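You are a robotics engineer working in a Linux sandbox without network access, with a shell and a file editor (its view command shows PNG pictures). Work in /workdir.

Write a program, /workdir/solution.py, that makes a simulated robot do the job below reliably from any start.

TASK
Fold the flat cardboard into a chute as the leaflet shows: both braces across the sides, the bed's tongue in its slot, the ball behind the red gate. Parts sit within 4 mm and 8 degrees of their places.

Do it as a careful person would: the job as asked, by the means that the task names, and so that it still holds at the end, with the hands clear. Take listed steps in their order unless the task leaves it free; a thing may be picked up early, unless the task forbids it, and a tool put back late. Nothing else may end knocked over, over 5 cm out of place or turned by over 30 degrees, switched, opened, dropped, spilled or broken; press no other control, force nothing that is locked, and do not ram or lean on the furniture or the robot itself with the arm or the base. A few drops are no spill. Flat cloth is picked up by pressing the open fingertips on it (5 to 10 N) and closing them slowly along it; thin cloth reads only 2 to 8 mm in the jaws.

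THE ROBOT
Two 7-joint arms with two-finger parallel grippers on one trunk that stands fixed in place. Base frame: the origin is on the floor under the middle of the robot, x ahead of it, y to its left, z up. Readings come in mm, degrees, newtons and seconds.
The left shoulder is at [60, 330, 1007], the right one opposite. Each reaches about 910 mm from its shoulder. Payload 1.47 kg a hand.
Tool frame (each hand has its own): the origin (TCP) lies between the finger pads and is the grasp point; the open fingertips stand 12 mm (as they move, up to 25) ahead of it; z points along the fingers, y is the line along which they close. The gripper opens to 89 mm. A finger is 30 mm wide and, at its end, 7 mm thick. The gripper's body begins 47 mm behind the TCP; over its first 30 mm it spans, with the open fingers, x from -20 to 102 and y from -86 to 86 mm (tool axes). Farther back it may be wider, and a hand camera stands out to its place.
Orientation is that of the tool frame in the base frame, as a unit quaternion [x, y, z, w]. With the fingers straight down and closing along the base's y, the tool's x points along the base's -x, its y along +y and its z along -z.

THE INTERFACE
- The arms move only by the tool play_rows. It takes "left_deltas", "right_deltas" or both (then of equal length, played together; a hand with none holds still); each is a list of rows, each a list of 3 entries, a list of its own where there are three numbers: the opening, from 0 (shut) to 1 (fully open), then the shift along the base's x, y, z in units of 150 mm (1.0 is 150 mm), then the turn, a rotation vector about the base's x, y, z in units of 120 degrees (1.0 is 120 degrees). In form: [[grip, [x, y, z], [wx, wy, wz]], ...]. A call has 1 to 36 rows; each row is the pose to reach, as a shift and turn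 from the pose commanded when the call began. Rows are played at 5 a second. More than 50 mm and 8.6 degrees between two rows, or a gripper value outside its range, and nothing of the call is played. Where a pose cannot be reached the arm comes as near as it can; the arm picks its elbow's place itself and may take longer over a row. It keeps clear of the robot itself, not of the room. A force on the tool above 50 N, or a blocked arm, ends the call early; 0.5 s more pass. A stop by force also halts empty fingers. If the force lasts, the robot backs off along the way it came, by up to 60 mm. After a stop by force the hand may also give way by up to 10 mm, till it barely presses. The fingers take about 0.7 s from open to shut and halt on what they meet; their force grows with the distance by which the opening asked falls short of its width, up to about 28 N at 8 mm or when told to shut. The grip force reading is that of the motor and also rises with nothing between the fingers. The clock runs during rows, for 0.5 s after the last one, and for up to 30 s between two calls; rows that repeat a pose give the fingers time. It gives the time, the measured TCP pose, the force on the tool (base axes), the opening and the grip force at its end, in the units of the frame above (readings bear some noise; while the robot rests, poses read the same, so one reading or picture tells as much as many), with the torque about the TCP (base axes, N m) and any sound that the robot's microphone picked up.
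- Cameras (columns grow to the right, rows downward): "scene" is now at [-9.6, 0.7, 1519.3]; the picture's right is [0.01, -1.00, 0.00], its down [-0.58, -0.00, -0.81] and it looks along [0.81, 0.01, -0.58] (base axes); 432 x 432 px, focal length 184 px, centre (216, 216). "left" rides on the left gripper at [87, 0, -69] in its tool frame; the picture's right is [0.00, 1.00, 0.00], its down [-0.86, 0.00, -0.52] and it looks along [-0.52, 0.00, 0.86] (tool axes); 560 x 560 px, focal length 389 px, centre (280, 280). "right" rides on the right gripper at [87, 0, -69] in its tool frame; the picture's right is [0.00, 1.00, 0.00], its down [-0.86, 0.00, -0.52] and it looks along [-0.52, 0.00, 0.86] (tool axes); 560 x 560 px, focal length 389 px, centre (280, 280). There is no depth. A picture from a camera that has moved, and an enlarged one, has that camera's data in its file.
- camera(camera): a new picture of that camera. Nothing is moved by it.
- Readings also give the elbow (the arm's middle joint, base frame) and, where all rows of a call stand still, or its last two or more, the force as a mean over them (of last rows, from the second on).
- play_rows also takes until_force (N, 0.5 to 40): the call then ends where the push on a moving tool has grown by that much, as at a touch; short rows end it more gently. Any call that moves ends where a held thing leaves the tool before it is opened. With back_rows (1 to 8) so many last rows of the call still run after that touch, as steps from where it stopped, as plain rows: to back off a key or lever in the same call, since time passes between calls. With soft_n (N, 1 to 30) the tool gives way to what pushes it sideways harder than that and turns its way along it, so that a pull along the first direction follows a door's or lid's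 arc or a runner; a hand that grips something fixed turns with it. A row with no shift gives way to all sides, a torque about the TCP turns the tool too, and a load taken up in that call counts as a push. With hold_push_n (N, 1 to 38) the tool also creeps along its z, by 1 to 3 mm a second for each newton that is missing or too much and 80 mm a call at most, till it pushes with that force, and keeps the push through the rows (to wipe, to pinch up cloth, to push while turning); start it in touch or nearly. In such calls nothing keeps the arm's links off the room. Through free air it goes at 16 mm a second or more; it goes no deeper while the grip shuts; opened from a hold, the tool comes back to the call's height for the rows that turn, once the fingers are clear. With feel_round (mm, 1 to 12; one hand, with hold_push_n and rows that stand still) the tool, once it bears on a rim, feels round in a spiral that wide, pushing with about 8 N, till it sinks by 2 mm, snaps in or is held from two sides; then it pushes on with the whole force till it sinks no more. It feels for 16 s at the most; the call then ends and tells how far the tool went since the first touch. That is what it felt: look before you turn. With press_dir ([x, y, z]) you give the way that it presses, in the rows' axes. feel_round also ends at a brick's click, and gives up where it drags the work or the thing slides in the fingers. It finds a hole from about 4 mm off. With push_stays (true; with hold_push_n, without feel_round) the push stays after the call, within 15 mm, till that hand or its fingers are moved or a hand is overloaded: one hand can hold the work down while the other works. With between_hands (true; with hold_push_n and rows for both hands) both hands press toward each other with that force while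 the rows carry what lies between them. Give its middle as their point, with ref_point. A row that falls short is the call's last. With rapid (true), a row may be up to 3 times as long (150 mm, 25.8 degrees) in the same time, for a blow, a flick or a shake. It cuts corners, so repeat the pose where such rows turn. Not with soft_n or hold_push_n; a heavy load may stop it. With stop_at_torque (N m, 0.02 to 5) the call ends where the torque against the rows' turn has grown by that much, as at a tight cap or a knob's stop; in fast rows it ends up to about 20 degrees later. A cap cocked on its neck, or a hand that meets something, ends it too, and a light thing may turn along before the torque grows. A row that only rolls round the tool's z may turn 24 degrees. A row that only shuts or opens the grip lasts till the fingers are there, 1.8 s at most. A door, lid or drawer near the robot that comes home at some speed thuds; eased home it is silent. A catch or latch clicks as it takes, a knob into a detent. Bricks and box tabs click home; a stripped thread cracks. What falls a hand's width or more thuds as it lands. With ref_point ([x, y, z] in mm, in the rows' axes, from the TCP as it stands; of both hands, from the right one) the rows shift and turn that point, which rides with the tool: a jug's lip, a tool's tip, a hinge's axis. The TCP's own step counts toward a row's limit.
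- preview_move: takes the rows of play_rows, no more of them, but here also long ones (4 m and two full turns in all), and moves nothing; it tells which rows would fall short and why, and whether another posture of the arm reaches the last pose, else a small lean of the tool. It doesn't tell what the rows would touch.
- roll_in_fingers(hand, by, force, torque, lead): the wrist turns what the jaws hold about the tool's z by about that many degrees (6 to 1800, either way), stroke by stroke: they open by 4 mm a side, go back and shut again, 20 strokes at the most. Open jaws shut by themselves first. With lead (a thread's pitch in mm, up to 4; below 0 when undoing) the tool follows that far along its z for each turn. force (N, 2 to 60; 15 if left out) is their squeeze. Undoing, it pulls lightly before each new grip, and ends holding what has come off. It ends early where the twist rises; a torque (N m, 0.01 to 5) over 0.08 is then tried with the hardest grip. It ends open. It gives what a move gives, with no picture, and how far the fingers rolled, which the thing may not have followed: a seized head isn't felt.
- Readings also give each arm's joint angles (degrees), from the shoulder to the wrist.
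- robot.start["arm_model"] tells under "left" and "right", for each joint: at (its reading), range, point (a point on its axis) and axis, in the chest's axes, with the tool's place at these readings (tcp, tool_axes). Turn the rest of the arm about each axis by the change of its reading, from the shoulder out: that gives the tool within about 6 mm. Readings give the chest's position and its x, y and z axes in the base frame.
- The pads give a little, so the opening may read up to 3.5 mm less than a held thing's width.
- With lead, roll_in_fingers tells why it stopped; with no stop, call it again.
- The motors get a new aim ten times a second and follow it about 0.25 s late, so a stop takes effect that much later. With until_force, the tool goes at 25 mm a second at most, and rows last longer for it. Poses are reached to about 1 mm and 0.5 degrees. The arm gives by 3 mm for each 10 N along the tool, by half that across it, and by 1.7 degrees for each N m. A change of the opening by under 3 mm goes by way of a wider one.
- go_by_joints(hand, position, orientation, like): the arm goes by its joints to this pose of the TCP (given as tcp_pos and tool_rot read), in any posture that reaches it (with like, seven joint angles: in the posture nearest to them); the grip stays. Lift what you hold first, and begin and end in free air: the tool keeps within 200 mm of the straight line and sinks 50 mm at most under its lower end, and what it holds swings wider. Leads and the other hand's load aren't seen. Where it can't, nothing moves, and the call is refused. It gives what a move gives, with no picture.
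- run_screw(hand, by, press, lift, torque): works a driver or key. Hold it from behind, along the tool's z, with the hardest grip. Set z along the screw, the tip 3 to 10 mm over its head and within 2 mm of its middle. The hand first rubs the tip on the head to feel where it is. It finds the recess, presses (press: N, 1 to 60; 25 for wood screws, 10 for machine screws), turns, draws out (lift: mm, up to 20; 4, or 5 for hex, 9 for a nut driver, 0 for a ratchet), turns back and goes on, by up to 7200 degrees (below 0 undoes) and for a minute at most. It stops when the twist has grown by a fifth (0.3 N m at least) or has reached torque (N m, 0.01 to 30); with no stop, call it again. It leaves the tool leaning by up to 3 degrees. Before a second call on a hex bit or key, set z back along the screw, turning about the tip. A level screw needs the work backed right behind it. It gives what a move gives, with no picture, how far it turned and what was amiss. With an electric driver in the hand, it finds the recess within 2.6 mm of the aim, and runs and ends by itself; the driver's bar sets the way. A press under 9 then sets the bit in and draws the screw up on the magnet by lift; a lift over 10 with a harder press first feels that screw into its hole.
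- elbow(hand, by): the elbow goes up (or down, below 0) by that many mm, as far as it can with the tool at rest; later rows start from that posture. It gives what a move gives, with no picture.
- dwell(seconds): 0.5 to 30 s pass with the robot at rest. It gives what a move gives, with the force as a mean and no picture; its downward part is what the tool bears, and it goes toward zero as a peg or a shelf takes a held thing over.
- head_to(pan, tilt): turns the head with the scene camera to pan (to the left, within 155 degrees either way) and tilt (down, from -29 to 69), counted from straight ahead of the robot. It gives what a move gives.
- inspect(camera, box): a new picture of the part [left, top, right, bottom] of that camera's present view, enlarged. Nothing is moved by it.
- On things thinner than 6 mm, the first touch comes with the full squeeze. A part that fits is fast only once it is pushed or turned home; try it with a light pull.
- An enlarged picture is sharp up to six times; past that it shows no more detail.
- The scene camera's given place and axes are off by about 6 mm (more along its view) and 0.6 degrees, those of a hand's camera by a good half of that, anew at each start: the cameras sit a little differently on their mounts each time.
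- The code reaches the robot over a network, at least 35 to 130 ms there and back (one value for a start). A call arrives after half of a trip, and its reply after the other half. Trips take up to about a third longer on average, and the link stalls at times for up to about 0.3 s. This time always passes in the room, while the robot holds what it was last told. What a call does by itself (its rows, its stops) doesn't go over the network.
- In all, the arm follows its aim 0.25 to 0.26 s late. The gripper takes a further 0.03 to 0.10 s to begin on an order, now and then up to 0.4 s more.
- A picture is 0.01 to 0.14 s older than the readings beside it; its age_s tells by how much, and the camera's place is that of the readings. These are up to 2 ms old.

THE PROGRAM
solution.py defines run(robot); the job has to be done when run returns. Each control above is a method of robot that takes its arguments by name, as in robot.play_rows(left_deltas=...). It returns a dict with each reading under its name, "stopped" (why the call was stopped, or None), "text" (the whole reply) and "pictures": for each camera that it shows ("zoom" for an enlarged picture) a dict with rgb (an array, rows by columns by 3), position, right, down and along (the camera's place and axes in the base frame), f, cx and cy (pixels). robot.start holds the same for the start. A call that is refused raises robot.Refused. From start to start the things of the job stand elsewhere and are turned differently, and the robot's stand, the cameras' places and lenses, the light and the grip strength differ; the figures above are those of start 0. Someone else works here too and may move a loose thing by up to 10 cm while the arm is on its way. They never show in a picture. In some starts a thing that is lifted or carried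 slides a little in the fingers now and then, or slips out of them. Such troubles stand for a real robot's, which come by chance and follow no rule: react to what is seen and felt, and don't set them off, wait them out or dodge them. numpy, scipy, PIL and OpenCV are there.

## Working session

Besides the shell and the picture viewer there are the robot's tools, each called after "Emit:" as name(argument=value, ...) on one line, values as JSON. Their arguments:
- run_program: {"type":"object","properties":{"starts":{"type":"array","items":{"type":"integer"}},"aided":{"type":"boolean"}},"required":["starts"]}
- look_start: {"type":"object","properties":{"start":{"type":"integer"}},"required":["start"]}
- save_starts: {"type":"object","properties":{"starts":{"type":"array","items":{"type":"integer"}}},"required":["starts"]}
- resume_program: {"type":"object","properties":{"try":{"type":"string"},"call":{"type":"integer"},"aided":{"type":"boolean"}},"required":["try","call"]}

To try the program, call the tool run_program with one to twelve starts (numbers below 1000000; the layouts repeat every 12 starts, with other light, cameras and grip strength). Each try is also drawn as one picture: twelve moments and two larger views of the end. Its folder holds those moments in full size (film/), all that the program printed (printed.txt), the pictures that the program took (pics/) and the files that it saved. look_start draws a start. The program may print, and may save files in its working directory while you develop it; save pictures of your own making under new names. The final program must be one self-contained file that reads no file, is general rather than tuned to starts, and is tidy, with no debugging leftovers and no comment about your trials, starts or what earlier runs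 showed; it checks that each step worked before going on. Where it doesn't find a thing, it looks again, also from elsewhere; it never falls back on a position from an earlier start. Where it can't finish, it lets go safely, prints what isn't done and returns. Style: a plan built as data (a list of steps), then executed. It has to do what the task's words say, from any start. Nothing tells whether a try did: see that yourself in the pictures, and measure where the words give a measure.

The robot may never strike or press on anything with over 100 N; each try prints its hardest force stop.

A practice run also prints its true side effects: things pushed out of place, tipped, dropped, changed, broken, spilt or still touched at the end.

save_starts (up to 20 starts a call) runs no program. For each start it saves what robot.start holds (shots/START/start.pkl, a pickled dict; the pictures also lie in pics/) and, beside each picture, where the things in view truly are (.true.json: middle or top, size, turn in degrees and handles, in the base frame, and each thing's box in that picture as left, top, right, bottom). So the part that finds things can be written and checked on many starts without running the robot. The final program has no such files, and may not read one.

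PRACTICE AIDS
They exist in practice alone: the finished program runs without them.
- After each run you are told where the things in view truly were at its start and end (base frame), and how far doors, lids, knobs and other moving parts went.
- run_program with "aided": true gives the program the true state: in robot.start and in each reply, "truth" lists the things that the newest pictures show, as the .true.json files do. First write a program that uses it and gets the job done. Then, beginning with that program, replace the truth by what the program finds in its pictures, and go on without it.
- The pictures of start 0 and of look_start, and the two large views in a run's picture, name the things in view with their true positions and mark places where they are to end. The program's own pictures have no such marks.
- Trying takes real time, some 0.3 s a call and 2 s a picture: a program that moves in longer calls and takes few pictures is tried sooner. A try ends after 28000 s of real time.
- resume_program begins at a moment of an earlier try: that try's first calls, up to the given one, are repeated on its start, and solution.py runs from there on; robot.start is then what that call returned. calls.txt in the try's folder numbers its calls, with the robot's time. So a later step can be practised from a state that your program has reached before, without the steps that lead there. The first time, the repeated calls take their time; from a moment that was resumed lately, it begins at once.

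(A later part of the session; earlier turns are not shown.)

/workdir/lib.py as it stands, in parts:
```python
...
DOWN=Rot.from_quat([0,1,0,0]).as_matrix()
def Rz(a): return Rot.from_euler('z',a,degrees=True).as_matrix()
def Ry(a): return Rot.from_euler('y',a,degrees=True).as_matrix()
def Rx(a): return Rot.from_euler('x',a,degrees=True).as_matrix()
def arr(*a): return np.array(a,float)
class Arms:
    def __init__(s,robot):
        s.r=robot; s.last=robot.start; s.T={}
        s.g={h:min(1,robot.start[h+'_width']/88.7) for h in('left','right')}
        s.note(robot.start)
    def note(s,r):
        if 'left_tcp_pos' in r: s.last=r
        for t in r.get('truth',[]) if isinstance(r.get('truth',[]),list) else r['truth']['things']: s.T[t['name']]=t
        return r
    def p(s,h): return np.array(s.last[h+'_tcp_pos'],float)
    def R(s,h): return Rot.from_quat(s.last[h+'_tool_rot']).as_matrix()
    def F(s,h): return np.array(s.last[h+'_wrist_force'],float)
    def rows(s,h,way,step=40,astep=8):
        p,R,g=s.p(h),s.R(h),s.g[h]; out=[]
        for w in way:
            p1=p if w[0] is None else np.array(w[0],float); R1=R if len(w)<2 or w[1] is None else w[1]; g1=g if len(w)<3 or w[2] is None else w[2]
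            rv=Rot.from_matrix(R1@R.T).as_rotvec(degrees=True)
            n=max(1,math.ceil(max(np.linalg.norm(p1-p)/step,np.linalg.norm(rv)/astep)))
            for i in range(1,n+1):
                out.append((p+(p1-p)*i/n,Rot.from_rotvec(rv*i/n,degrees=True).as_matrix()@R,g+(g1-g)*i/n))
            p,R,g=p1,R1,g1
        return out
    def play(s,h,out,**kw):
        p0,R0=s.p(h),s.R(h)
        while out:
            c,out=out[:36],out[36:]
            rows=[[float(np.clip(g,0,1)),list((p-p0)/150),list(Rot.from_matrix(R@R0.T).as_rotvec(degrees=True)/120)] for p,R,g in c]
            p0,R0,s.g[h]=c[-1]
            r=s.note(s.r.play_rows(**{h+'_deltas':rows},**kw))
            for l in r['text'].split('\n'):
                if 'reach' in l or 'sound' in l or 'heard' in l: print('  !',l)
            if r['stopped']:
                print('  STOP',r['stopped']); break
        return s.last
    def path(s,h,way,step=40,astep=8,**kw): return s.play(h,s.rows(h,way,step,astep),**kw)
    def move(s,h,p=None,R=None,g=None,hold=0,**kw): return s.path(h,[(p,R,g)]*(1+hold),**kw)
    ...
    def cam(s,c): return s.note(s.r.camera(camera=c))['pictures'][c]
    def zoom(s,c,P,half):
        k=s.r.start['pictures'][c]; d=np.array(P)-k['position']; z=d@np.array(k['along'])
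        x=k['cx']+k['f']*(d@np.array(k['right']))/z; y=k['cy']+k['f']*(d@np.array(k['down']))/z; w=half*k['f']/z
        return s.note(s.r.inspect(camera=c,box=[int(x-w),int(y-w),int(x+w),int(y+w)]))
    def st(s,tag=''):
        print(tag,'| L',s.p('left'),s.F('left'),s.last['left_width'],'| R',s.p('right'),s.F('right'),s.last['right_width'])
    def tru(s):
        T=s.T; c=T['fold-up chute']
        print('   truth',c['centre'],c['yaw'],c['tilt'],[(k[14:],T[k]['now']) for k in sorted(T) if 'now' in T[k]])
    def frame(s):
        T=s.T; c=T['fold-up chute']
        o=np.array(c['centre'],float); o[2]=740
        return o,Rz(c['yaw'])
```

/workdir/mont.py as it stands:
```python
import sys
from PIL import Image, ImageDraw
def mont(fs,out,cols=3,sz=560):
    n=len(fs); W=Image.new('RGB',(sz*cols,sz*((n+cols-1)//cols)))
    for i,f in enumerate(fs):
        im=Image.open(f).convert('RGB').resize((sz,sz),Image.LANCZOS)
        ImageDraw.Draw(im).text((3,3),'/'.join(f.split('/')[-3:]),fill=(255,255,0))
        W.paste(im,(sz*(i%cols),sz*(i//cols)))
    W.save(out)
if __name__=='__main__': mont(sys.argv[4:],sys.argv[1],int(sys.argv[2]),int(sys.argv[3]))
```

View /workdir/m.png

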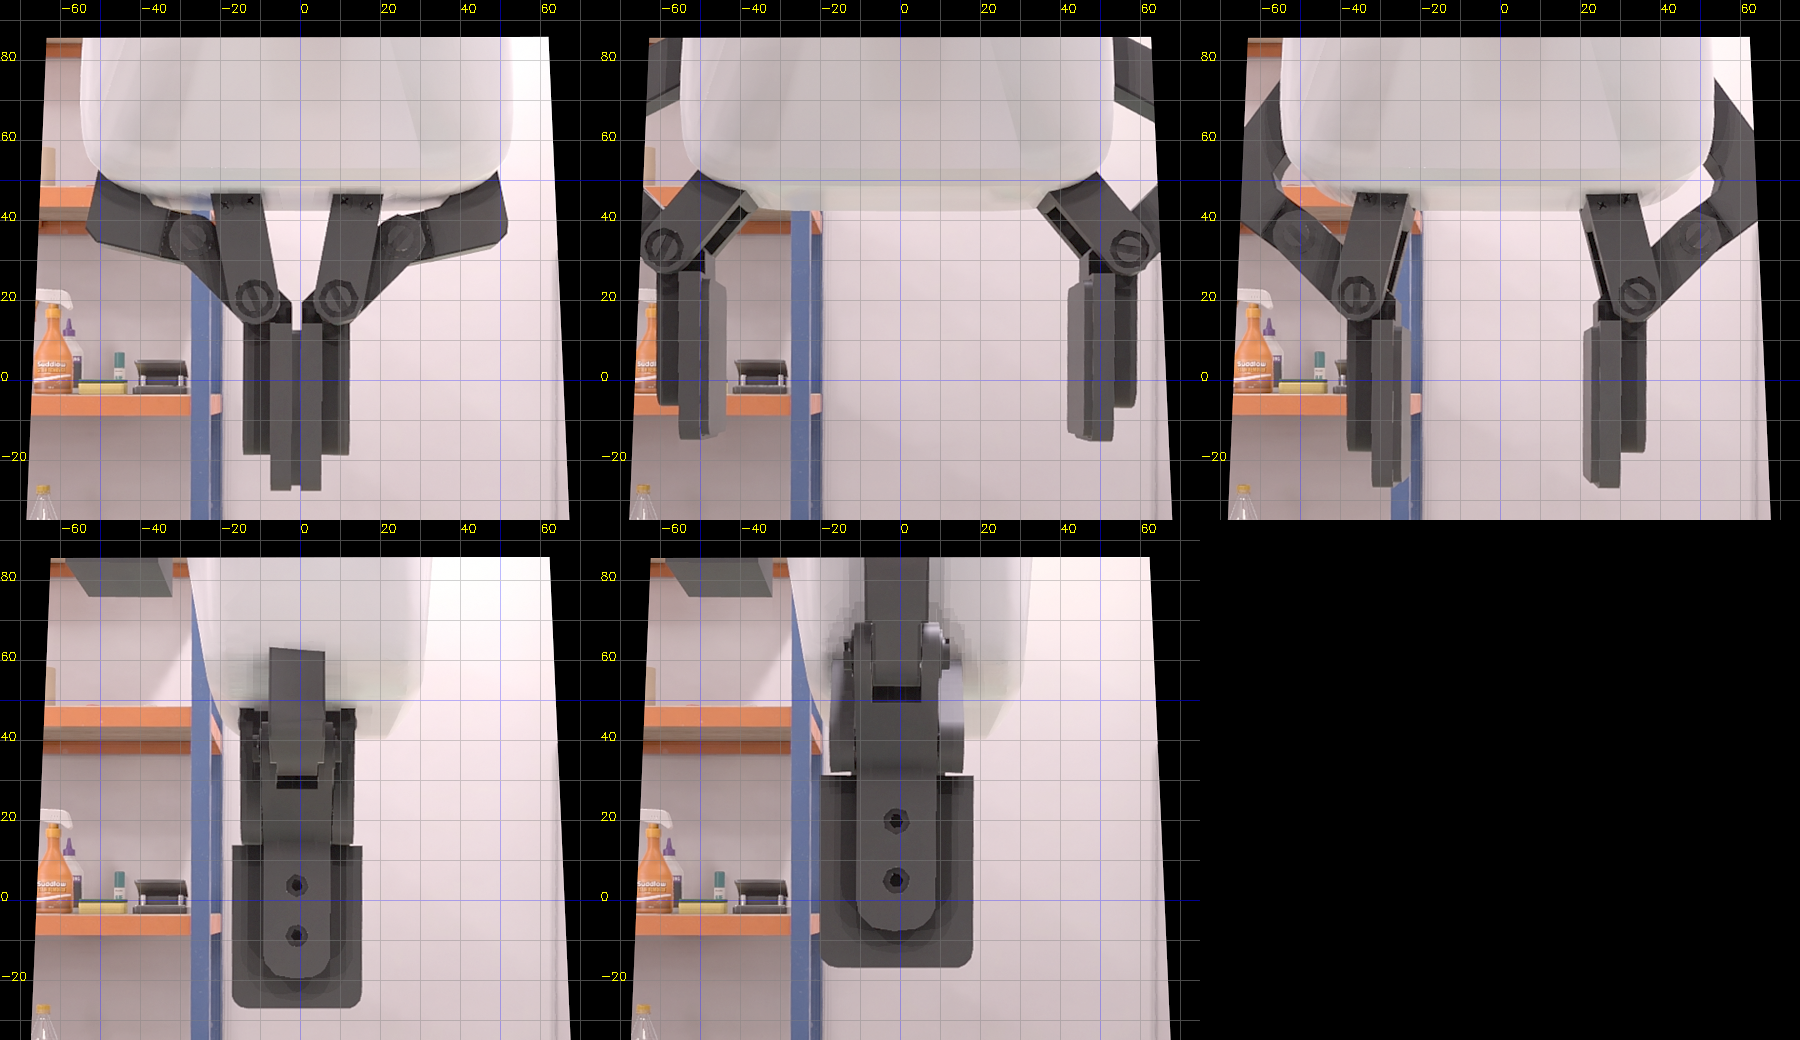

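```bash
cd /workdir; cat > solution.py <<'E'
import sys; sys.path.insert(0,'/workdir')
from lib import *
def run(robot):
    A=Arms(robot)
    o,C=A.frame(); W=lambda u,v,z:o+C@arr(u,v,z)
    loc=lambda h:C.T@(A.p(h)-o)
    Rh=C@Ry(45)@DOWN
    tip=lambda P,R,d=25:P-R[:,2]*d
    A.move('right',A.p('right'),Rz(-90)@DOWN,g=0.35)
    A.path('right',[(tip(W(70,0,100),Rh),Rh),(tip(W(70,0,20),Rh),Rh)])
    A.move('right',tip(W(70,0,0),Rh),Rh,until_force=5); A.st('touch')
    r=A.move('right',hold=4,hold_push_n=25,press_dir=[0,0,-1],push_stays=True); A.st('hold')
    u=-25; v=-(149-(u+130)*0.343); s=-1
    # tool y along the edge normal, camera toward -u
    Rl=C@Rz(19)@Rx(4)@DOWN
    n=C@arr(-0.326,0.946,0)
    off=Rl@arr(0,-44.4,12.5)
    A.path('left',[(W(u,v,100)-6*n-off,Rl,1),(W(u,v,10)-6*n-off,Rl,1)])
    A.move('left',W(u,v,-6)-6*n-off,until_force=3); A.st('table'); print(loc('left')+C.T@off)
    A.cam('left'); A.tru()
    A.move('left',A.p('left')+[0,0,0.3]+n*14,until_force=2,step=2); A.st('edge'); print(loc('left')+C.T@off)
    r=A.move('left',hold=2,hold_push_n=4,press_dir=list(n)); A.st('push'); print(loc('left')+C.T@off, r['left_mean force'])
    p0=A.p('left'); R=A.R('left'); L=-v-28
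    out=[]
    for th in [0,0,2,5,9,13,17,21,25,30,35,40,45]:
        t=np.radians(th); out.append((p0+C@arr(0,L*(1-np.cos(t)),L*np.sin(t)),R,1))
    A.play('left',out,hold_push_n=4,press_dir=list(n)); A.st('arc');print(loc('left')+C.T@off)
    A.cam('left'); A.tru()
    r=A.note(robot.dwell(seconds=2)); print(r['left_mean force'])
    A.zoom('scene',W(0,0,0),220); A.tru()
E
```

```text
(no output)
```

Emit:
run_program(starts=[4], aided=true)

```text
start 4: the program ran to its end; ended at 20 s after 13 calls; force stops 0; side effects: fr card is still touched; picture: runs/008_start4/film.png
truly, at the start (base frame, mm): fold-up chute middle [558.0, 240.0, 741.0], turned -93.0 degrees; tall brace middle [611.0, -71.0, 785.0], turned -3.0 degrees; low brace middle [620.0, -1.0, 767.0], turned -3.0 degrees; red gate middle [490.0, 6.0, 784.0], turned -3.0 degrees; orange ball middle [491.0, -64.0, 771.0], turned -93.0 degrees; small parts board middle [553.0, -33.0, 751.0], turned -93.0 degrees; yellow towel middle [525.0, -311.0, 768.0]; fold-up chute near side middle [490.0, 269.0, 741.0], turned to 0.0 degrees (shut 90.0, open 0.0); fold-up chute far side middle [629.0, 261.0, 741.0], turned to 0.0 degrees (shut 90.0, open 0.0); fold-up chute back wall middle [568.0, 413.0, 741.0], turned to -0.0 degrees (shut 90.0, open 0.0)
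truly, at the end (base frame, mm): fold-up chute middle [560.0, 242.0, 741.0], turned -93.0 degrees; red gate middle [490.0, 6.0, 784.0], turned -3.0 degrees; orange ball middle [491.0, -64.0, 771.0], turned -93.0 degrees; fold-up chute far side middle [631.0, 263.0, 742.0], turned to 0.0 degrees (shut 90.0, open 0.0); fold-up chute near side middle [491.0, 271.0, 742.0], turned to 0.1 degrees (shut 90.0, open 0.0); small parts board middle [553.0, -33.0, 751.0], turned -93.0 degrees; fold-up chute back wall middle [569.0, 415.0, 742.0], turned to -0.0 degrees (shut 90.0, open 0.0); chute leaflet middle [863.0, 252.0, 873.0], turned -81.0 degrees; fold-up chute long bed middle [579.0, 584.0, 742.0], turned to -0.0 degrees (shut 109.0, open 0.0); blue t-shirt middle [880.0, -82.0, 771.0]
truly, parts that move: fold-up chute near side turns from 90 (shut) to 0 (open) degrees: 0 at the start, 0 to 0.1 on the way, 0.1 at the end; fold-up chute far side turns from 90 (shut) to 0 (open) degrees: 0 at the start, 0 to 0 on the way, 0 at the end; fold-up chute back wall turns from 90 (shut) to 0 (open) degrees: -0 at the start, -0 to -0 on the way, -0 at the end; fold-up chute long bed turns from 109 (shut) to 0 (open) degrees: 0 at the start, 0 to 0 on the way, -0 at the end
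  STOP stopped in row 1 (right hand): the force on the tool changed by as much as was asked; the commanded pose now lies on the row's line, as far along as the tool got
touch | L [ 391.2  247.3 1078.1] [ 0.1  0.3 -1.3] 88.7 | R [554.  152.4 771.1] [ 0.4 -0.8  0. ] 31.2
hold | L [ 390.8  247.1 1078.5] [-0.6  0.5  0.4] 88.7 | R [555.5 153.6 770.3] [-6.3 -7.9 24.2] 32.6
  ! left hand out of reach, approached as far as the arm can: row 9 (row 9: joint 7 at its end (1 is at the shoulder); short by 23.0 mm and 7.0 degrees)
  ! left hand out of reach, approached as far as the arm can: row 1 (row 1: joint 2, 7 at its end (1 is at the shoulder); short by 29.0 mm and 1.0 degrees)
table | L [464.5 273.1 890.1] [-0.4  0.2  0. ] 88.7 | R [555.8 154.  770.3] [-5.9 -6.5 23. ] 32.6
[ -14.  -136.2  134.5]
   truth [559.0, 242.0, 741.0] -93.0 0 [('back wall', -0.0), ('far side', 0.0), ('long bed', -0.0), ('near side', 0.1)]
  ! left hand out of reach, approached as far as the arm can: row 5 (row 5: joint 2, 7 at its end (1 is at the shoulder); short by 4.0 mm and 1.0 degrees)
edge | L [469.4 274.  889.9] [ 0.   0.  -0.4] 88.7 | R [555.9 154.1 770.3] [-4.7 -6.3 24.4] 32.6
[ -15.2 -131.3  134.3]
push | L [472.5 275.4 889.3] [ 0.4  0.  -0.7] 88.7 | R [555.9 154.1 770.3] [-5.9 -5.8 24.3] 32.6
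[ -16.7 -128.3  133.7] [0.01, -0.1, -0.13]
  ! left hand out of reach, approached as far as the arm can: row 1 (row 1: joint 7 at its end (1 is at the shoulder); short by 0.0 mm and 0.0 degrees)
arc | L [472.4 275.4 889.3] [0.  0.2 0.2] 88.7 | R [555.9 154.2 770.4] [-5.4 -5.4 24.1] 32.6
[ -16.7 -128.4  133.7]
   truth [560.0, 242.0, 741.0] -93.0 0 [('back wall', -0.0), ('far side', 0.0), ('long bed', -0.0), ('near side', 0.1)]
[0.1, -0.32, -0.07]
   truth [560.0, 242.0, 741.0] -93.0 0 [('back wall', -0.0), ('far side', 0.0), ('long bed', -0.0), ('near side', 0.1)]
```

```bash
cd /workdir; python3 - <<'E'
s=open('lib.py').read()
a=s.index("    def rows("); b=s.index("    def play(")
s=s[:a]+'''    def rows(s,h,way,step=40,astep=8):
        p,R,g=s.p(h),s.R(h),s.g[h]; out=[]
        for w in way:
            p1=p if w[0] is None else np.array(w[0],float); R1=R if len(w)<2 or w[1] is None else w[1]; g1=g if len(w)<3 or w[2] is None else w[2]
            (a,ya),(b,yb)=split(h,R),split(h,R1)
            n=max(1,math.ceil(max(np.linalg.norm(p1-p)/step,(np.linalg.norm(b-a)**2+(abs(yb-ya)*1.2)**2)**.5/astep)))
            for i in range(1,n+1):
                f=i/n; out.append((p+(p1-p)*f,join(a+(b-a)*f,ya+(yb-ya)*f),g+(g1-g)*f))
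            p,R,g=p1,R1,g1
        return out
'''+s[b:]
s=s.replace("class Arms:",'''def split(h,R):
    z=R[:,2]; ax=np.cross([0,0,-1],z); n=np.linalg.norm(ax)
    sw=ax/n*np.degrees(np.arctan2(n,-z[2])) if n>1e-9 else np.zeros(3)
    M=Rot.from_rotvec(-sw,degrees=True).as_matrix()@R@DOWN.T
    y=np.degrees(np.arctan2(M[1,0],M[0,0]))
    return sw,((y+25)%360-25 if h=='left' else (y-25)%360-335)
def join(sw,y): return Rot.from_rotvec(sw,degrees=True).as_matrix()@Rz(y)@DOWN
class Arms:''')
s=s.replace("""            c,out=out[:36],out[36:]
""","""            c,out=out[:36],out[36:]
            k=next((i for i,w in enumerate(c) if Rot.from_matrix(w[1]@R0.T).magnitude()>2.8),36)
            c,out=c[:k],c[k:]+out
""")
open('lib.py','w').write(s)
s=open('solution.py').read()
s=s.replace("A.path('left',[(W(u,v,100)","A.path('left',[(W(u,v,250)-6*n-off,Rl,1),(W(u,v,100)").replace("off=Rl@arr(0,-44.4,12.5)","off=Rl@arr(0,-44.4,12.5); print(C.T@off)")
open('solution.py','w').write(s)
E
```

```text
(no output)
```

Emit:
run_program(starts=[4], aided=true)

```text
start 4: the program ran to its end; ended at 31 s after 14 calls; force stops 0; side effects: fr card is still touched; picture: runs/009_start4/film.png
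truly, at the start (base frame, mm): fold-up chute middle [558.0, 240.0, 741.0], turned -93.0 degrees; tall brace middle [611.0, -71.0, 785.0], turned -3.0 degrees; low brace middle [620.0, -1.0, 767.0], turned -3.0 degrees; red gate middle [490.0, 6.0, 784.0], turned -3.0 degrees; orange ball middle [491.0, -64.0, 771.0], turned -93.0 degrees; small parts board middle [553.0, -33.0, 751.0], turned -93.0 degrees; yellow towel middle [525.0, -311.0, 768.0]; fold-up chute near side middle [490.0, 269.0, 741.0], turned to 0.0 degrees (shut 90.0, open 0.0); fold-up chute far side middle [629.0, 261.0, 741.0], turned to 0.0 degrees (shut 90.0, open 0.0); fold-up chute back wall middle [568.0, 413.0, 741.0], turned to -0.0 degrees (shut 90.0, open 0.0)
truly, at the end (base frame, mm): fold-up chute middle [560.0, 242.0, 741.0], turned -93.0 degrees; red gate middle [490.0, 6.0, 784.0], turned -3.0 degrees; orange ball middle [491.0, -64.0, 771.0], turned -93.0 degrees; fold-up chute near side middle [492.0, 271.0, 742.0], turned to 0.1 degrees (shut 90.0, open 0.0); fold-up chute far side middle [631.0, 263.0, 742.0], turned to 0.0 degrees (shut 90.0, open 0.0); fold-up chute back wall middle [570.0, 415.0, 742.0], turned to -0.0 degrees (shut 90.0, open 0.0); small parts board middle [553.0, -33.0, 751.0], turned -93.0 degrees; fold-up chute long bed middle [579.0, 585.0, 742.0], turned to -0.0 degrees (shut 109.0, open 0.0); chute leaflet middle [863.0, 252.0, 873.0], turned -81.0 degrees; blue t-shirt middle [880.0, -82.0, 771.0]
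truly, parts that move: fold-up chute near side turns from 90 (shut) to 0 (open) degrees: 0 at the start, 0 to 0.1 on the way, 0.1 at the end; fold-up chute far side turns from 90 (shut) to 0 (open) degrees: 0 at the start, 0 to 0 on the way, 0 at the end; fold-up chute back wall turns from 90 (shut) to 0 (open) degrees: -0 at the start, -0 to -0 on the way, -0 at the end; fold-up chute long bed turns from 109 (shut) to 0 (open) degrees: 0 at the start, 0 to 0 on the way, -0 at the end
  STOP stopped in row 1 (right hand): the force on the tool changed by as much as was asked; the commanded pose now lies on the row's line, as far along as the tool got
touch | L [ 391.2  247.3 1078.1] [ 0.1  0.3 -1.3] 88.7 | R [554.2 152.  771. ] [ 0.2 -0.9 -0.1] 30.8
hold | L [ 390.5  247.2 1078.5] [ 0.3 -0.4 -0.9] 88.7 | R [555.9 153.3 770.1] [-6.4 -6.1 25.8] 32.5
[ 14.1 -41.1 -15.6]
  STOP stopped in row 1 (left hand): the force on the tool changed by as much as was asked; the commanded pose now lies on the row's line, as far along as the tool got
table | L [483.3 280.9 755.6] [-0.1  0.2  0.9] 88.7 | R [556.3 153.8 770.4] [-5.2 -4.2 24.2] 32.0
[ -22.8 -117.8    0. ]
   truth [560.0, 242.0, 741.0] -93.0 0 [('back wall', -0.0), ('far side', 0.0), ('long bed', -0.0), ('near side', 0.1)]
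  STOP stopped in row 2 (left hand): the force on the tool changed by as much as was asked; the commanded pose now lies on the row's line, as far along as the tool got
edge | L [483.  281.  755.5] [-1.5 -0.3  1.8] 88.7 | R [556.3 153.9 770.4] [-4.7 -4.9 24.7] 32.0
[ -22.9 -118.1   -0.1]
push | L [485.4 281.5 755.4] [-0.5 -1.4  2.2] 88.7 | R [556.3 153.9 770.4] [-3.7 -4.5 23.8] 32.0
[ -23.5 -115.7   -0.2] [-0.84, -0.36, 2.02]
arc | L [528.5 285.9 814.7] [-0.2 -0.4  0.6] 88.7 | R [556.4 154.  770.4] [-4.3 -3.9 22.7] 32.0
[-30.2 -72.9  59.1]
   truth [560.0, 242.0, 741.0] -93.0 0 [('back wall', -0.0), ('far side', 0.0), ('long bed', -0.0), ('near side', 0.1)]
[0.04, -0.09, -0.05]
   truth [560.0, 242.0, 741.0] -93.0 0 [('back wall', -0.0), ('far side', 0.0), ('long bed', -0.0), ('near side', 0.1)]
```

```bash
cd /workdir; cat runs/009_start4/calls.txt | tr '\n' ';'; cat > solution.py <<'E'
import sys; sys.path.insert(0,'/workdir')
from lib import *
def run(robot):
    A=Arms(robot); A.cam('left'); A.g['right']=0.35
    o,C=A.frame(); W=lambda u,v,z:o+C@arr(u,v,z)
    loc=lambda h:C.T@(A.p(h)-o)
    u=-25; v=-(149-(u+130)*0.343); s=-1
    n=C@arr(-0.326,0.946,0)
    off=A.R('left')@arr(0,-44.4,12.5)
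    A.move('left',A.p('left')+[0,0,0.7]); A.st('up'); print(loc('left')+C.T@off)
    A.move('left',A.p('left')+n*14,until_force=3,step=2); A.st('edge'); print(loc('left')+C.T@off)
    r=A.move('left',hold=4,hold_push_n=4,press_dir=list(n)); A.st('push'); print(loc('left')+C.T@off, r['left_mean force'])
    p0=A.p('left'); R=A.R('left'); L=-v-28
    out=[]
    for th in [0,0,0,2,5,9,13,17,21,25,30,35,40,45]:
        t=np.radians(th); out.append((p0+C@arr(0,L*(1-np.cos(t)),L*np.sin(t)),R,1))
    A.play('left',out,hold_push_n=4,press_dir=list(n)); A.st('arc');print(loc('left')+C.T@off)
    A.cam('left'); A.tru()
    r=A.note(robot.dwell(seconds=2)); print(r['left_mean force'])
    A.cam('scene'); A.tru()
E
```

```text
1 3.4 s play_rows;2 6.4 s play_rows;3 7.7 s play_rows;4 9.2 s play_rows;5 14.6 s play_rows;6 21.1 s play_rows;7 22.5 s play_rows;8 22.5 s camera;9 23.6 s play_rows;10 24.7 s play_rows;11 27.9 s play_rows;12 27.9 s camera;13 30.5 s dwell;14 30.5 s inspect;
```

Emit:
resume_program(try="009_start4", call=7, aided=true)

```text
start 4: the program ran to its end; ended at 31 s after 8 calls; force stops 0; side effects: fr card is still touched; picture: runs/010_start4/film.png
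truly, at the start (base frame, mm): fold-up chute middle [558.0, 240.0, 741.0], turned -93.0 degrees; tall brace middle [611.0, -71.0, 785.0], turned -3.0 degrees; low brace middle [620.0, -1.0, 767.0], turned -3.0 degrees; red gate middle [490.0, 6.0, 784.0], turned -3.0 degrees; orange ball middle [491.0, -64.0, 771.0], turned -93.0 degrees; small parts board middle [553.0, -33.0, 751.0], turned -93.0 degrees; yellow towel middle [525.0, -311.0, 768.0]; fold-up chute near side middle [490.0, 269.0, 741.0], turned to 0.0 degrees (shut 90.0, open 0.0); fold-up chute far side middle [629.0, 261.0, 741.0], turned to 0.0 degrees (shut 90.0, open 0.0); fold-up chute back wall middle [568.0, 413.0, 741.0], turned to -0.0 degrees (shut 90.0, open 0.0)
truly, at the end (base frame, mm): fold-up chute middle [560.0, 242.0, 741.0], turned -93.0 degrees; orange ball middle [491.0, -64.0, 771.0], turned -93.0 degrees; fold-up chute near side middle [491.0, 271.0, 742.0], turned to 0.1 degrees (shut 90.0, open 0.0); fold-up chute far side middle [631.0, 263.0, 742.0], turned to 0.0 degrees (shut 90.0, open 0.0); fold-up chute back wall middle [570.0, 415.0, 741.0], turned to -0.0 degrees (shut 90.0, open 0.0); small parts board middle [553.0, -33.0, 751.0], turned -93.0 degrees; fold-up chute long bed middle [579.0, 585.0, 742.0], turned to -0.0 degrees (shut 109.0, open 0.0); chute leaflet middle [863.0, 252.0, 873.0], turned -81.0 degrees; blue t-shirt middle [880.0, -82.0, 771.0]
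truly, parts that move: fold-up chute near side turns from 90 (shut) to 0 (open) degrees: 0 at the start, 0 to 0.1 on the way, 0.1 at the end; fold-up chute far side turns from 90 (shut) to 0 (open) degrees: 0 at the start, 0 to 0 on the way, 0 at the end; fold-up chute back wall turns from 90 (shut) to 0 (open) degrees: -0 at the start, -0 to -0 on the way, -0 at the end; fold-up chute long bed turns from 109 (shut) to 0 (open) degrees: 0 at the start, 0 to 0 on the way, -0 at the end
up | L [481.4 280.3 755.7] [1.  0.  2.1] 88.7 | R [556.1 153.9 770.2] [-6.1 -5.4 24.7] 32.1
[ -19.9 -121.5    0.2]
  STOP stopped in row 2 (left hand): the force on the tool changed by as much as was asked; the commanded pose now lies on the row's line, as far along as the tool got
edge | L [480.7 280.7 755.3] [-0.5  1.5  1.6] 88.7 | R [556.2 154.  770.2] [-5.9 -3.8 24.1] 32.1
[ -20.3 -122.3   -0.2]
push | L [484.6 281.7 755.6] [-1.6 -0.7  3.4] 88.7 | R [556.2 154.  770.2] [-4.4 -5.6 23. ] 32.1
[ -21.5 -118.4    0.1] [-1.14, -0.23, 2.83]
arc | L [528.7 286.2 814.5] [-0.6  0.3  0.1] 88.7 | R [556.3 154.2 770.2] [-4.3 -5.4 23.3] 32.1
[-28.3 -74.6  59. ]
   truth [560.0, 242.0, 741.0] -93.0 0 [('back wall', -0.0), ('far side', 0.0), ('long bed', -0.0), ('near side', 0.1)]
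[0.05, -0.1, -0.06]
   truth [560.0, 242.0, 741.0] -93.0 0 [('back wall', -0.0), ('far side', 0.0), ('long bed', -0.0), ('near side', 0.1)]
```

```bash
cd /workdir; cat > solution.py <<'E'
import sys; sys.path.insert(0,'/workdir')
from lib import *
def run(robot):
    A=Arms(robot); A.g['right']=0.35
    def raw(d,n=1,h='left'):
        r=A.note(robot.play_rows(**{h+'_deltas':[[1,list(arr(*d)/150),[0,0,0]]]*n}))
        print(d,A.p(h),A.F(h),np.array(r[h+'_joint angles']),r[h+'_elbow'],r['time'],r[h+'_tool_rot'])
    print(A.p('left'),A.last['left_joint angles'])
    raw((0,0,10))
    for k in range(3): raw((0,0,0),3)
    raw((0,0,0),15)
    for d in [(0,0,1),(0,0,1),(0,0,-1),(1,0,0),(1,0,0),(-1,0,0),(0,0.5,0),(0,0.5,0),(0,-0.5,0),(30,0,0),(0,0,0),(-30,0,0),(0,0,0)]: raw(d)
    A.move('left',A.p('left')+[0,0,150]); A.move('left',R=Rz(180)@DOWN)
    for k in range(3): raw((0,0,0),3)
    for d in [(0,0,1),(0,0,1),(0,0,-1),(1,0,0),(1,0,0),(-1,0,0),(0,0.5,0),(0,0.5,0),(0,-0.5,0),(30,0,0),(0,0,0),(-30,0,0),(0,0,0)]: raw(d)
E
```

```text
(no output)
```

Emit:
resume_program(try="009_start4", call=7, aided=true)

```text
start 4: the program ran to its end; ended at 60 s after 36 calls; force stops 0; side effects: fr card is still touched; picture: runs/011_start4/film.png
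truly, at the start (base frame, mm): fold-up chute middle [558.0, 240.0, 741.0], turned -93.0 degrees; tall brace middle [611.0, -71.0, 785.0], turned -3.0 degrees; low brace middle [620.0, -1.0, 767.0], turned -3.0 degrees; red gate middle [490.0, 6.0, 784.0], turned -3.0 degrees; orange ball middle [491.0, -64.0, 771.0], turned -93.0 degrees; small parts board middle [553.0, -33.0, 751.0], turned -93.0 degrees; yellow towel middle [525.0, -311.0, 768.0]; fold-up chute near side middle [490.0, 269.0, 741.0], turned to 0.0 degrees (shut 90.0, open 0.0); fold-up chute far side middle [629.0, 261.0, 741.0], turned to 0.0 degrees (shut 90.0, open 0.0); fold-up chute back wall middle [568.0, 413.0, 741.0], turned to -0.0 degrees (shut 90.0, open 0.0)
truly, at the end (base frame, mm): fold-up chute middle [560.0, 243.0, 741.0], turned -93.0 degrees; orange ball middle [491.0, -64.0, 771.0], turned -93.0 degrees; fold-up chute far side middle [631.0, 264.0, 742.0], turned to 0.0 degrees (shut 90.0, open 0.0); fold-up chute near side middle [492.0, 271.0, 742.0], turned to 0.2 degrees (shut 90.0, open 0.0); small parts board middle [553.0, -33.0, 751.0], turned -93.0 degrees; fold-up chute back wall middle [570.0, 415.0, 741.0], turned to 0.0 degrees (shut 90.0, open 0.0); chute leaflet middle [863.0, 252.0, 873.0], turned -81.0 degrees; fold-up chute long bed middle [579.0, 585.0, 742.0], turned to -0.0 degrees (shut 109.0, open 0.0); blue t-shirt middle [880.0, -82.0, 771.0]
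truly, parts that move: fold-up chute near side turns from 90 (shut) to 0 (open) degrees: 0 at the start, 0 to 0.2 on the way, 0.2 at the end; fold-up chute far side turns from 90 (shut) to 0 (open) degrees: 0 at the start, 0 to 0 on the way, 0 at the end; fold-up chute back wall turns from 90 (shut) to 0 (open) degrees: -0 at the start, -0 to -0 on the way, 0 at the end; fold-up chute long bed turns from 109 (shut) to 0 (open) degrees: -0 at the start, -0 to -0 on the way, -0 at the end
] [178.0, 323.9, 1279.2] 39.7 [0.601, 0.798, 0.028, 0.022]
(0, 0, 0) [483.4 280.9 765. ] [0.6 0.1 0.6] [ -2.3  13.    8.4 141.3  -8.7  22.3 119.9] [178.0, 323.9, 1279.2] 40.5 [0.601, 0.799, 0.028, 0.022]
(0, 0, 0) [483.6 281.5 914.6] [ 0.  -0.3 -0.4] [  2.3  -4.7   4.1 131.3   0.4  53.1   6.2] [88.7, 323.2, 1304.2] 47.5 [1.0, 0.001, 0.003, 0.0]
(0, 0, 0) [483.6 281.5 914.6] [-0.2 -0.2  0.5] [  2.3  -4.7   4.1 131.3   0.4  53.1   6.2] [88.7, 323.2, 1304.2] 48.6 [1.0, 0.001, 0.003, 0.0]
(0, 0, 0) [483.6 281.5 914.6] [-0.4  0.9 -0.5] [  2.3  -4.7   4.1 131.3   0.4  53.1   6.2] [88.7, 323.2, 1304.2] 49.7 [1.0, 0.001, 0.003, 0.0]
(0, 0, 1) [483.6 281.5 914.6] [ 0.2 -0.5 -0.6] [  2.3  -4.7   4.1 131.3   0.4  53.1   6.2] [88.7, 323.2, 1304.2] 50.5 [1.0, 0.001, 0.003, 0.0]
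(0, 0, 1) [483.1 281.3 916. ] [-0.4 -1.4  0.7] [  2.3  -4.9   4.1 131.3   0.4  53.3   6.2] [86.4, 323.4, 1300.2] 51.2 [1.0, 0.001, 0.003, 0.0]
(0, 0, -1) [483.4 281.5 915.1] [-0.1 -0.6  0.3] [  2.3  -4.7   4.1 131.2   0.4  53.2   6.2] [87.5, 322.5, 1305.2] 52.0 [1.0, 0.001, 0.003, 0.0]
(1, 0, 0) [484.1 281.3 915.7] [ 0.2 -0.6 -0.9] [  2.3  -4.6   4.1 131.1   0.4  53.2   6.2] [89.9, 325.4, 1302.3] 52.7 [1.0, 0.001, 0.003, 0.0]
(1, 0, 0) [485.5 281.3 915.2] [ 1.  -0.1 -0.3] [  2.3  -4.3   4.1 130.9   0.4  53.2   6.2] [92.4, 325.6, 1301.6] 53.4 [1.0, 0.001, 0.003, 0.0]
(-1, 0, 0) [484.8 281.2 915.4] [ 0.1 -0.2  0.3] [  2.3  -4.4   4.1 131.    0.4  53.2   6.3] [90.0, 323.7, 1302.9] 54.2 [1.0, 0.001, 0.003, 0.0]
(0, 0.5, 0) [484.9 281.2 915.4] [1.3 1.1 0.1] [  2.3  -4.4   4.1 131.    0.4  53.2   6.3] [90.0, 323.7, 1302.9] 54.9 [1.0, 0.001, 0.003, 0.0]
(0, 0.5, 0) [484.5 282.2 914.7] [ 0.3 -0.6 -0.1] [  2.3  -4.5   4.1 131.2   0.4  53.1   6.2] [90.0, 323.7, 1302.9] 55.7 [1.0, 0.001, 0.003, 0.0]
(0, -0.5, 0) [485.1 282.3 915. ] [0.  0.8 0. ] [  2.3  -4.4   4.1 131.    0.4  53.1   6.2] [90.0, 323.7, 1302.9] 56.4 [1.0, 0.001, 0.003, 0.0]
(30, 0, 0) [514.6 282.9 915.6] [ 0.3  0.2 -0.1] [  2.    1.    3.9 124.8   0.   54.    6. ] [113.3, 321.0, 1299.1] 57.2 [1.0, 0.001, 0.003, 0.0]
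(0, 0, 0) [513.9 282.9 915. ] [ 0.4  0.2 -0.3] [  2.    0.8   3.9 125.1  -0.1  53.8   6.1] [113.3, 321.0, 1299.1] 57.9 [1.0, 0.001, 0.003, 0.0]
(-30, 0, 0) [483.8 282.7 914.5] [ 0.7  0.  -0.6] [  2.2  -4.7   4.1 131.4   0.4  52.9   6.1] [89.2, 326.3, 1300.2] 58.8 [1.0, 0.001, 0.003, 0.0]
(0, 0, 0) [484.1 282.9 914.4] [ 0.   0.  -0.1] [  2.2  -4.6   4.1 131.3   0.4  53.    6.1] [85.4, 322.3, 1304.3] 59.5 [1.0, 0.001, 0.003, 0.0]
```

```bash
cd /workdir; head -8 runs/011*/printed.txt
```

```text
[481.9 279.8 755.7] [-2.4, 14.5, 8.6, 141.5, -10.0, 20.8, 121.1]
(0, 0, 10) [482.9 281.4 764.6] [0.3 0.9 0.2] [ -2.9  13.    9.  141.4  -9.   22.1 120.1] [173.2, 328.8, 1281.6] 23.1 [0.601, 0.799, 0.028, 0.022]
(0, 0, 0) [482.6 281.2 764.1] [-1.  -0.3  0.2] [ -2.8  13.1   8.9 141.5  -9.1  22.1 120.2] [173.2, 328.8, 1281.6] 24.2 [0.601, 0.799, 0.028, 0.022]
(0, 0, 0) [482.7 281.2 764.1] [-0.2  0.3  0.4] [ -2.8  13.1   8.9 141.5  -9.1  22.1 120.2] [173.2, 328.8, 1281.6] 25.4 [0.601, 0.799, 0.028, 0.022]
(0, 0, 0) [482.7 281.2 764.1] [-0.6 -0.4  0.3] [ -2.8  13.1   8.9 141.5  -9.1  22.1 120.2] [173.2, 328.8, 1281.6] 26.5 [0.601, 0.799, 0.028, 0.022]
(0, 0, 0) [482.7 281.2 764.1] [-0.1 -0.6  0.4] [ -2.8  13.1   8.9 141.5  -9.1  22.1 120.2] [173.2, 328.8, 1281.6] 30.0 [0.601, 0.799, 0.028, 0.022]
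(0, 0, 1) [482.3 281.2 764.3] [-0.6 -0.9 -0.5] [ -2.8  13.    9.  141.5  -9.   22.1 120.2] [173.2, 328.8, 1281.6] 30.8 [0.601, 0.799, 0.028, 0.022]
(0, 0, 1) [482.4 280.8 766. ] [0.3 0.  0. ] [ -2.8  12.7   9.  141.5  -8.9  22.4 120.1] [176.5, 327.2, 1278.5] 31.5 [0.601, 0.799, 0.028, 0.022]
```

```bash
cd /workdir; cat > solution.py <<'E'
import sys; sys.path.insert(0,'/workdir')
from lib import *
def run(robot):
    A=Arms(robot); A.cam('left'); A.g['right']=0.35
    o,C=A.frame(); W=lambda u,v,z:o+C@arr(u,v,z)
    loc=lambda h:C.T@(A.p(h)-o)
    u=-25; v=-(149-(u+130)*0.343); s=-1
    n=C@arr(-0.326,0.946,0)
    off=A.R('left')@arr(0,-44.4,12.5)
    d=(W(u,v,0)-A.p('left')-off)@n; print('gap',d)
    A.move('left',A.p('left')+n*(d+1),step=2,hold_push_n=2,press_dir=[0,0,-1]); A.st('edge'); print(loc('left')+C.T@off)
    p0=A.p('left'); R=A.R('left'); L=-v-28
    out=[]
    for th in [0,0,0,0,0,1,3,6,9,13,17,21,25,30,35,40,45]:
        t=np.radians(th); out.append((p0+C@arr(0,L*(1-np.cos(t)),L*np.sin(t)),R,1))
    A.play('left',out,hold_push_n=5,press_dir=list(n)); A.st('arc');print(loc('left')+C.T@off)
    A.cam('left'); A.tru()
    r=A.note(robot.dwell(seconds=2)); print(r['left_mean force'])
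    A.cam('scene'); A.tru()
E
```

```text
(no output)
```

Emit:
resume_program(try="009_start4", call=7, aided=true)

```text
start 4: the program ran to its end; ended at 30 s after 6 calls; force stops 0; side effects: fr card is still touched; picture: runs/012_start4/film.png
truly, at the start (base frame, mm): fold-up chute middle [558.0, 240.0, 741.0], turned -93.0 degrees; tall brace middle [611.0, -71.0, 785.0], turned -3.0 degrees; low brace middle [620.0, -1.0, 767.0], turned -3.0 degrees; red gate middle [490.0, 6.0, 784.0], turned -3.0 degrees; orange ball middle [491.0, -64.0, 771.0], turned -93.0 degrees; small parts board middle [553.0, -33.0, 751.0], turned -93.0 degrees; yellow towel middle [525.0, -311.0, 768.0]; fold-up chute near side middle [490.0, 269.0, 741.0], turned to 0.0 degrees (shut 90.0, open 0.0); fold-up chute far side middle [629.0, 261.0, 741.0], turned to 0.0 degrees (shut 90.0, open 0.0); fold-up chute back wall middle [568.0, 413.0, 741.0], turned to -0.0 degrees (shut 90.0, open 0.0)
truly, at the end (base frame, mm): fold-up chute middle [561.0, 242.0, 741.0], turned -94.0 degrees; orange ball middle [491.0, -64.0, 771.0], turned -93.0 degrees; fold-up chute near side middle [493.0, 272.0, 742.0], turned to 0.6 degrees (shut 90.0, open 0.0); fold-up chute far side middle [633.0, 262.0, 742.0], turned to 0.0 degrees (shut 90.0, open 0.0); fold-up chute back wall middle [573.0, 415.0, 741.0], turned to 0.0 degrees (shut 90.0, open 0.0); small parts board middle [553.0, -33.0, 751.0], turned -93.0 degrees; fold-up chute long bed middle [585.0, 584.0, 742.0], turned to -0.0 degrees (shut 109.0, open 0.0); chute leaflet middle [863.0, 252.0, 873.0], turned -81.0 degrees; blue t-shirt middle [880.0, -82.0, 771.0]
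truly, parts that move: fold-up chute near side turns from 90 (shut) to 0 (open) degrees: 0 at the start, 0 to 0.6 on the way, 0.6 at the end; fold-up chute far side turns from 90 (shut) to 0 (open) degrees: 0 at the start, 0 to 0.1 on the way, 0 at the end; fold-up chute back wall turns from 90 (shut) to 0 (open) degrees: -0 at the start, -0 to -0 on the way, 0 at the end; fold-up chute long bed turns from 109 (shut) to 0 (open) degrees: -0 at the start, -0 to -0 on the way, -0 at the end
gap 9.413433372158943
edge | L [491.  283.2 755.4] [-1.4 -3.   2.8] 88.7 | R [556.2 154.  770.2] [-5.3 -5.6 23.8] 32.1
[ -23.3 -112.1   -0.1]
arc | L [528.2 285.7 815.1] [-0.2 -0.9  1.7] 88.7 | R [557.1 154.4 770.3] [-4.4 -4.4 24. ] 32.0
[-27.7 -75.1  59.6]
   truth [561.0, 242.0, 741.0] -94.0 0 [('back wall', 0.0), ('far side', 0.1), ('long bed', -0.0), ('near side', 0.6)]
[0.05, -0.08, 0.02]
   truth [561.0, 242.0, 741.0] -94.0 0 [('back wall', 0.0), ('far side', 0.0), ('long bed', -0.0), ('near side', 0.6)]
```

```bash
cd /workdir; python3 - <<'E'
s=open('lib.py').read()
s=s.replace("""        k=s.r.start['pictures'][c]; d=""","""        k=s.r.start['pictures'][c] if c=='scene' else s.handcam(c)
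        d=""")
s=s.replace("    def st(s","""    def handcam(s,h):
        R=s.R(h); return dict(position=s.p(h)+R@arr(87,0,-69),right=R@arr(0,1,0),down=R@arr(-.8565,0,-.516),along=R@arr(-.516,0,.8565),f=389,cx=280,cy=280)
    def st(s""")
s=s.replace("box=[int(x-w),int(y-w),int(x+w),int(y+w)]","box=[int(np.clip(a,0,432 if c=='scene' else 560)) for a in (x-w,y-w,x+w,y+w)]")
open('lib.py','w').write(s)
E
cat > solution.py <<'E'
import sys; sys.path.insert(0,'/workdir')
from lib import *
def run(robot):
    A=Arms(robot); A.cam('left'); A.g['right']=0.35
    o,C=A.frame(); W=lambda u,v,z:o+C@arr(u,v,z)
    loc=lambda h:C.T@(A.p(h)-o)
    u=-25; v=-(149-(u+130)*0.343); s=-1
    n=C@arr(-0.326,0.946,0)
    off=A.R('left')@arr(0,-44.4,12.5)
    d=(W(u,v,0)-A.p('left')-off)@n; print('gap',d)
    def look(t):
        A.zoom('left',A.p('left')+A.R('left')@arr(15,-44.4,12.5),18); print(t,loc('left')+C.T@off,C.T@A.F('left'),A.last['left_ft_torque'],A.last['left_width']); A.tru()
    A.move('left',A.p('left')+n*(d+1),step=2,hold_push_n=2,press_dir=[0,0,-1]); look('edge')
    A.move('left',hold=5,hold_push_n=5,press_dir=list(n),push_stays=True); look('push')
    for k in range(7):
        A.move('left',A.p('left')+[0,0,1.5],step=0.5,hold_push_n=5,press_dir=list(n),push_stays=True); look('up')
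E
```

```text
(no output)
```

Emit:
resume_program(try="009_start4", call=7, aided=true)

```text
start 4: the program ran to its end; ended at 34 s after 19 calls; force stops 0; side effects: fr card is still touched; fr card near is still touched; picture: runs/013_start4/film.png
truly, at the start (base frame, mm): fold-up chute middle [558.0, 240.0, 741.0], turned -93.0 degrees; tall brace middle [611.0, -71.0, 785.0], turned -3.0 degrees; low brace middle [620.0, -1.0, 767.0], turned -3.0 degrees; red gate middle [490.0, 6.0, 784.0], turned -3.0 degrees; orange ball middle [491.0, -64.0, 771.0], turned -93.0 degrees; small parts board middle [553.0, -33.0, 751.0], turned -93.0 degrees; yellow towel middle [525.0, -311.0, 768.0]; fold-up chute near side middle [490.0, 269.0, 741.0], turned to 0.0 degrees (shut 90.0, open 0.0); fold-up chute far side middle [629.0, 261.0, 741.0], turned to 0.0 degrees (shut 90.0, open 0.0); fold-up chute back wall middle [568.0, 413.0, 741.0], turned to -0.0 degrees (shut 90.0, open 0.0)
truly, at the end (base frame, mm): fold-up chute middle [564.0, 242.0, 741.0], turned -95.0 degrees; orange ball middle [491.0, -64.0, 771.0], turned -93.0 degrees; fold-up chute near side middle [497.0, 273.0, 746.0], turned to 6.4 degrees (shut 90.0, open 0.0); fold-up chute far side middle [636.0, 261.0, 742.0], turned to 0.0 degrees (shut 90.0, open 0.0); small parts board middle [553.0, -33.0, 751.0], turned -93.0 degrees; fold-up chute long bed middle [594.0, 584.0, 742.0], turned to -0.0 degrees (shut 109.0, open 0.0); chute leaflet middle [863.0, 252.0, 873.0], turned -81.0 degrees; blue t-shirt middle [880.0, -82.0, 771.0]
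truly, parts that move: fold-up chute near side turns from 90 (shut) to 0 (open) degrees: 0 at the start, 0 to 6.4 on the way, 6.4 at the end; fold-up chute far side turns from 90 (shut) to 0 (open) degrees: 0 at the start, 0 to 0 on the way, 0 at the end; fold-up chute back wall turns from 90 (shut) to 0 (open) degrees: -0 at the start, -0 to -0 on the way, -0 at the end; fold-up chute long bed turns from 109 (shut) to 0 (open) degrees: -0 at the start, -0 to -0 on the way, -0 at the end
gap 9.413433372158943
edge [ -23.4 -112.    -0.1] [ 1.8 -2.3  3.3] [-0.02, 0.13, -0.03] 88.7
   truth [560.0, 242.0, 741.0] -93.0 0 [('far side', 0.0), ('long bed', -0.0), ('near side', 0.1)]
push [ -23.4 -111.6   -0.4] [ 0.7 -5.2  4.3] [-0.06, 0.25, -0.09] 89.2
   truth [560.0, 242.0, 741.0] -93.0 0 [('far side', 0.0), ('long bed', -0.0), ('near side', 0.0)]
up [ -23.8 -110.8    0.1] [ 0.7 -2.9  1. ] [-0.01, 0.04, -0.11] 88.8
   truth [560.0, 242.0, 741.0] -94.0 0 [('far side', 0.0), ('long bed', -0.0), ('near side', 0.1)]
up [ -24.4 -110.     0.9] [ 0.4 -3.7 -0.4] [-0.02, 0.02, -0.08] 88.8
   truth [561.0, 242.0, 741.0] -94.0 0 [('far side', 0.0), ('long bed', -0.0), ('near side', 0.8)]
up [ -25.4 -108.9    1.8] [-1.2 -2.9 -0.6] [0.04, 0.04, -0.11] 88.8
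   truth [562.0, 242.0, 741.0] -94.0 0 [('far side', 0.0), ('long bed', -0.0), ('near side', 1.7)]
up [ -25.6 -108.1    3.7] [-0.3 -4.  -0.5] [0.02, 0.05, -0.16] 88.8
   truth [563.0, 242.0, 741.0] -94.0 0 [('far side', 0.0), ('long bed', -0.0), ('near side', 3.0)]
up [ -26.3 -107.3    5.2] [-0.4 -4.8  0.4] [-0.01, 0.05, -0.11] 88.8
   truth [563.0, 242.0, 741.0] -95.0 0 [('far side', 0.0), ('long bed', -0.0), ('near side', 4.1)]
up [ -26.7 -106.7    7. ] [-0.3 -4.6 -0.3] [0.01, 0.04, -0.15] 88.8
   truth [564.0, 242.0, 741.0] -95.0 0 [('far side', 0.0), ('long bed', -0.0), ('near side', 5.2)]
up [ -26.8 -106.2    8.3] [-0.6 -4.6 -0.6] [-0.01, 0.08, -0.22] 88.8
   truth [564.0, 242.0, 741.0] -95.0 0 [('far side', 0.0), ('long bed', -0.0), ('near side', 6.4)]
```

```bash
cd /workdir; python3 mont.py m.png 3 400 $(ls -d runs/* | tail -1)/pics/*zoom.png
```

```text
(no output)
```

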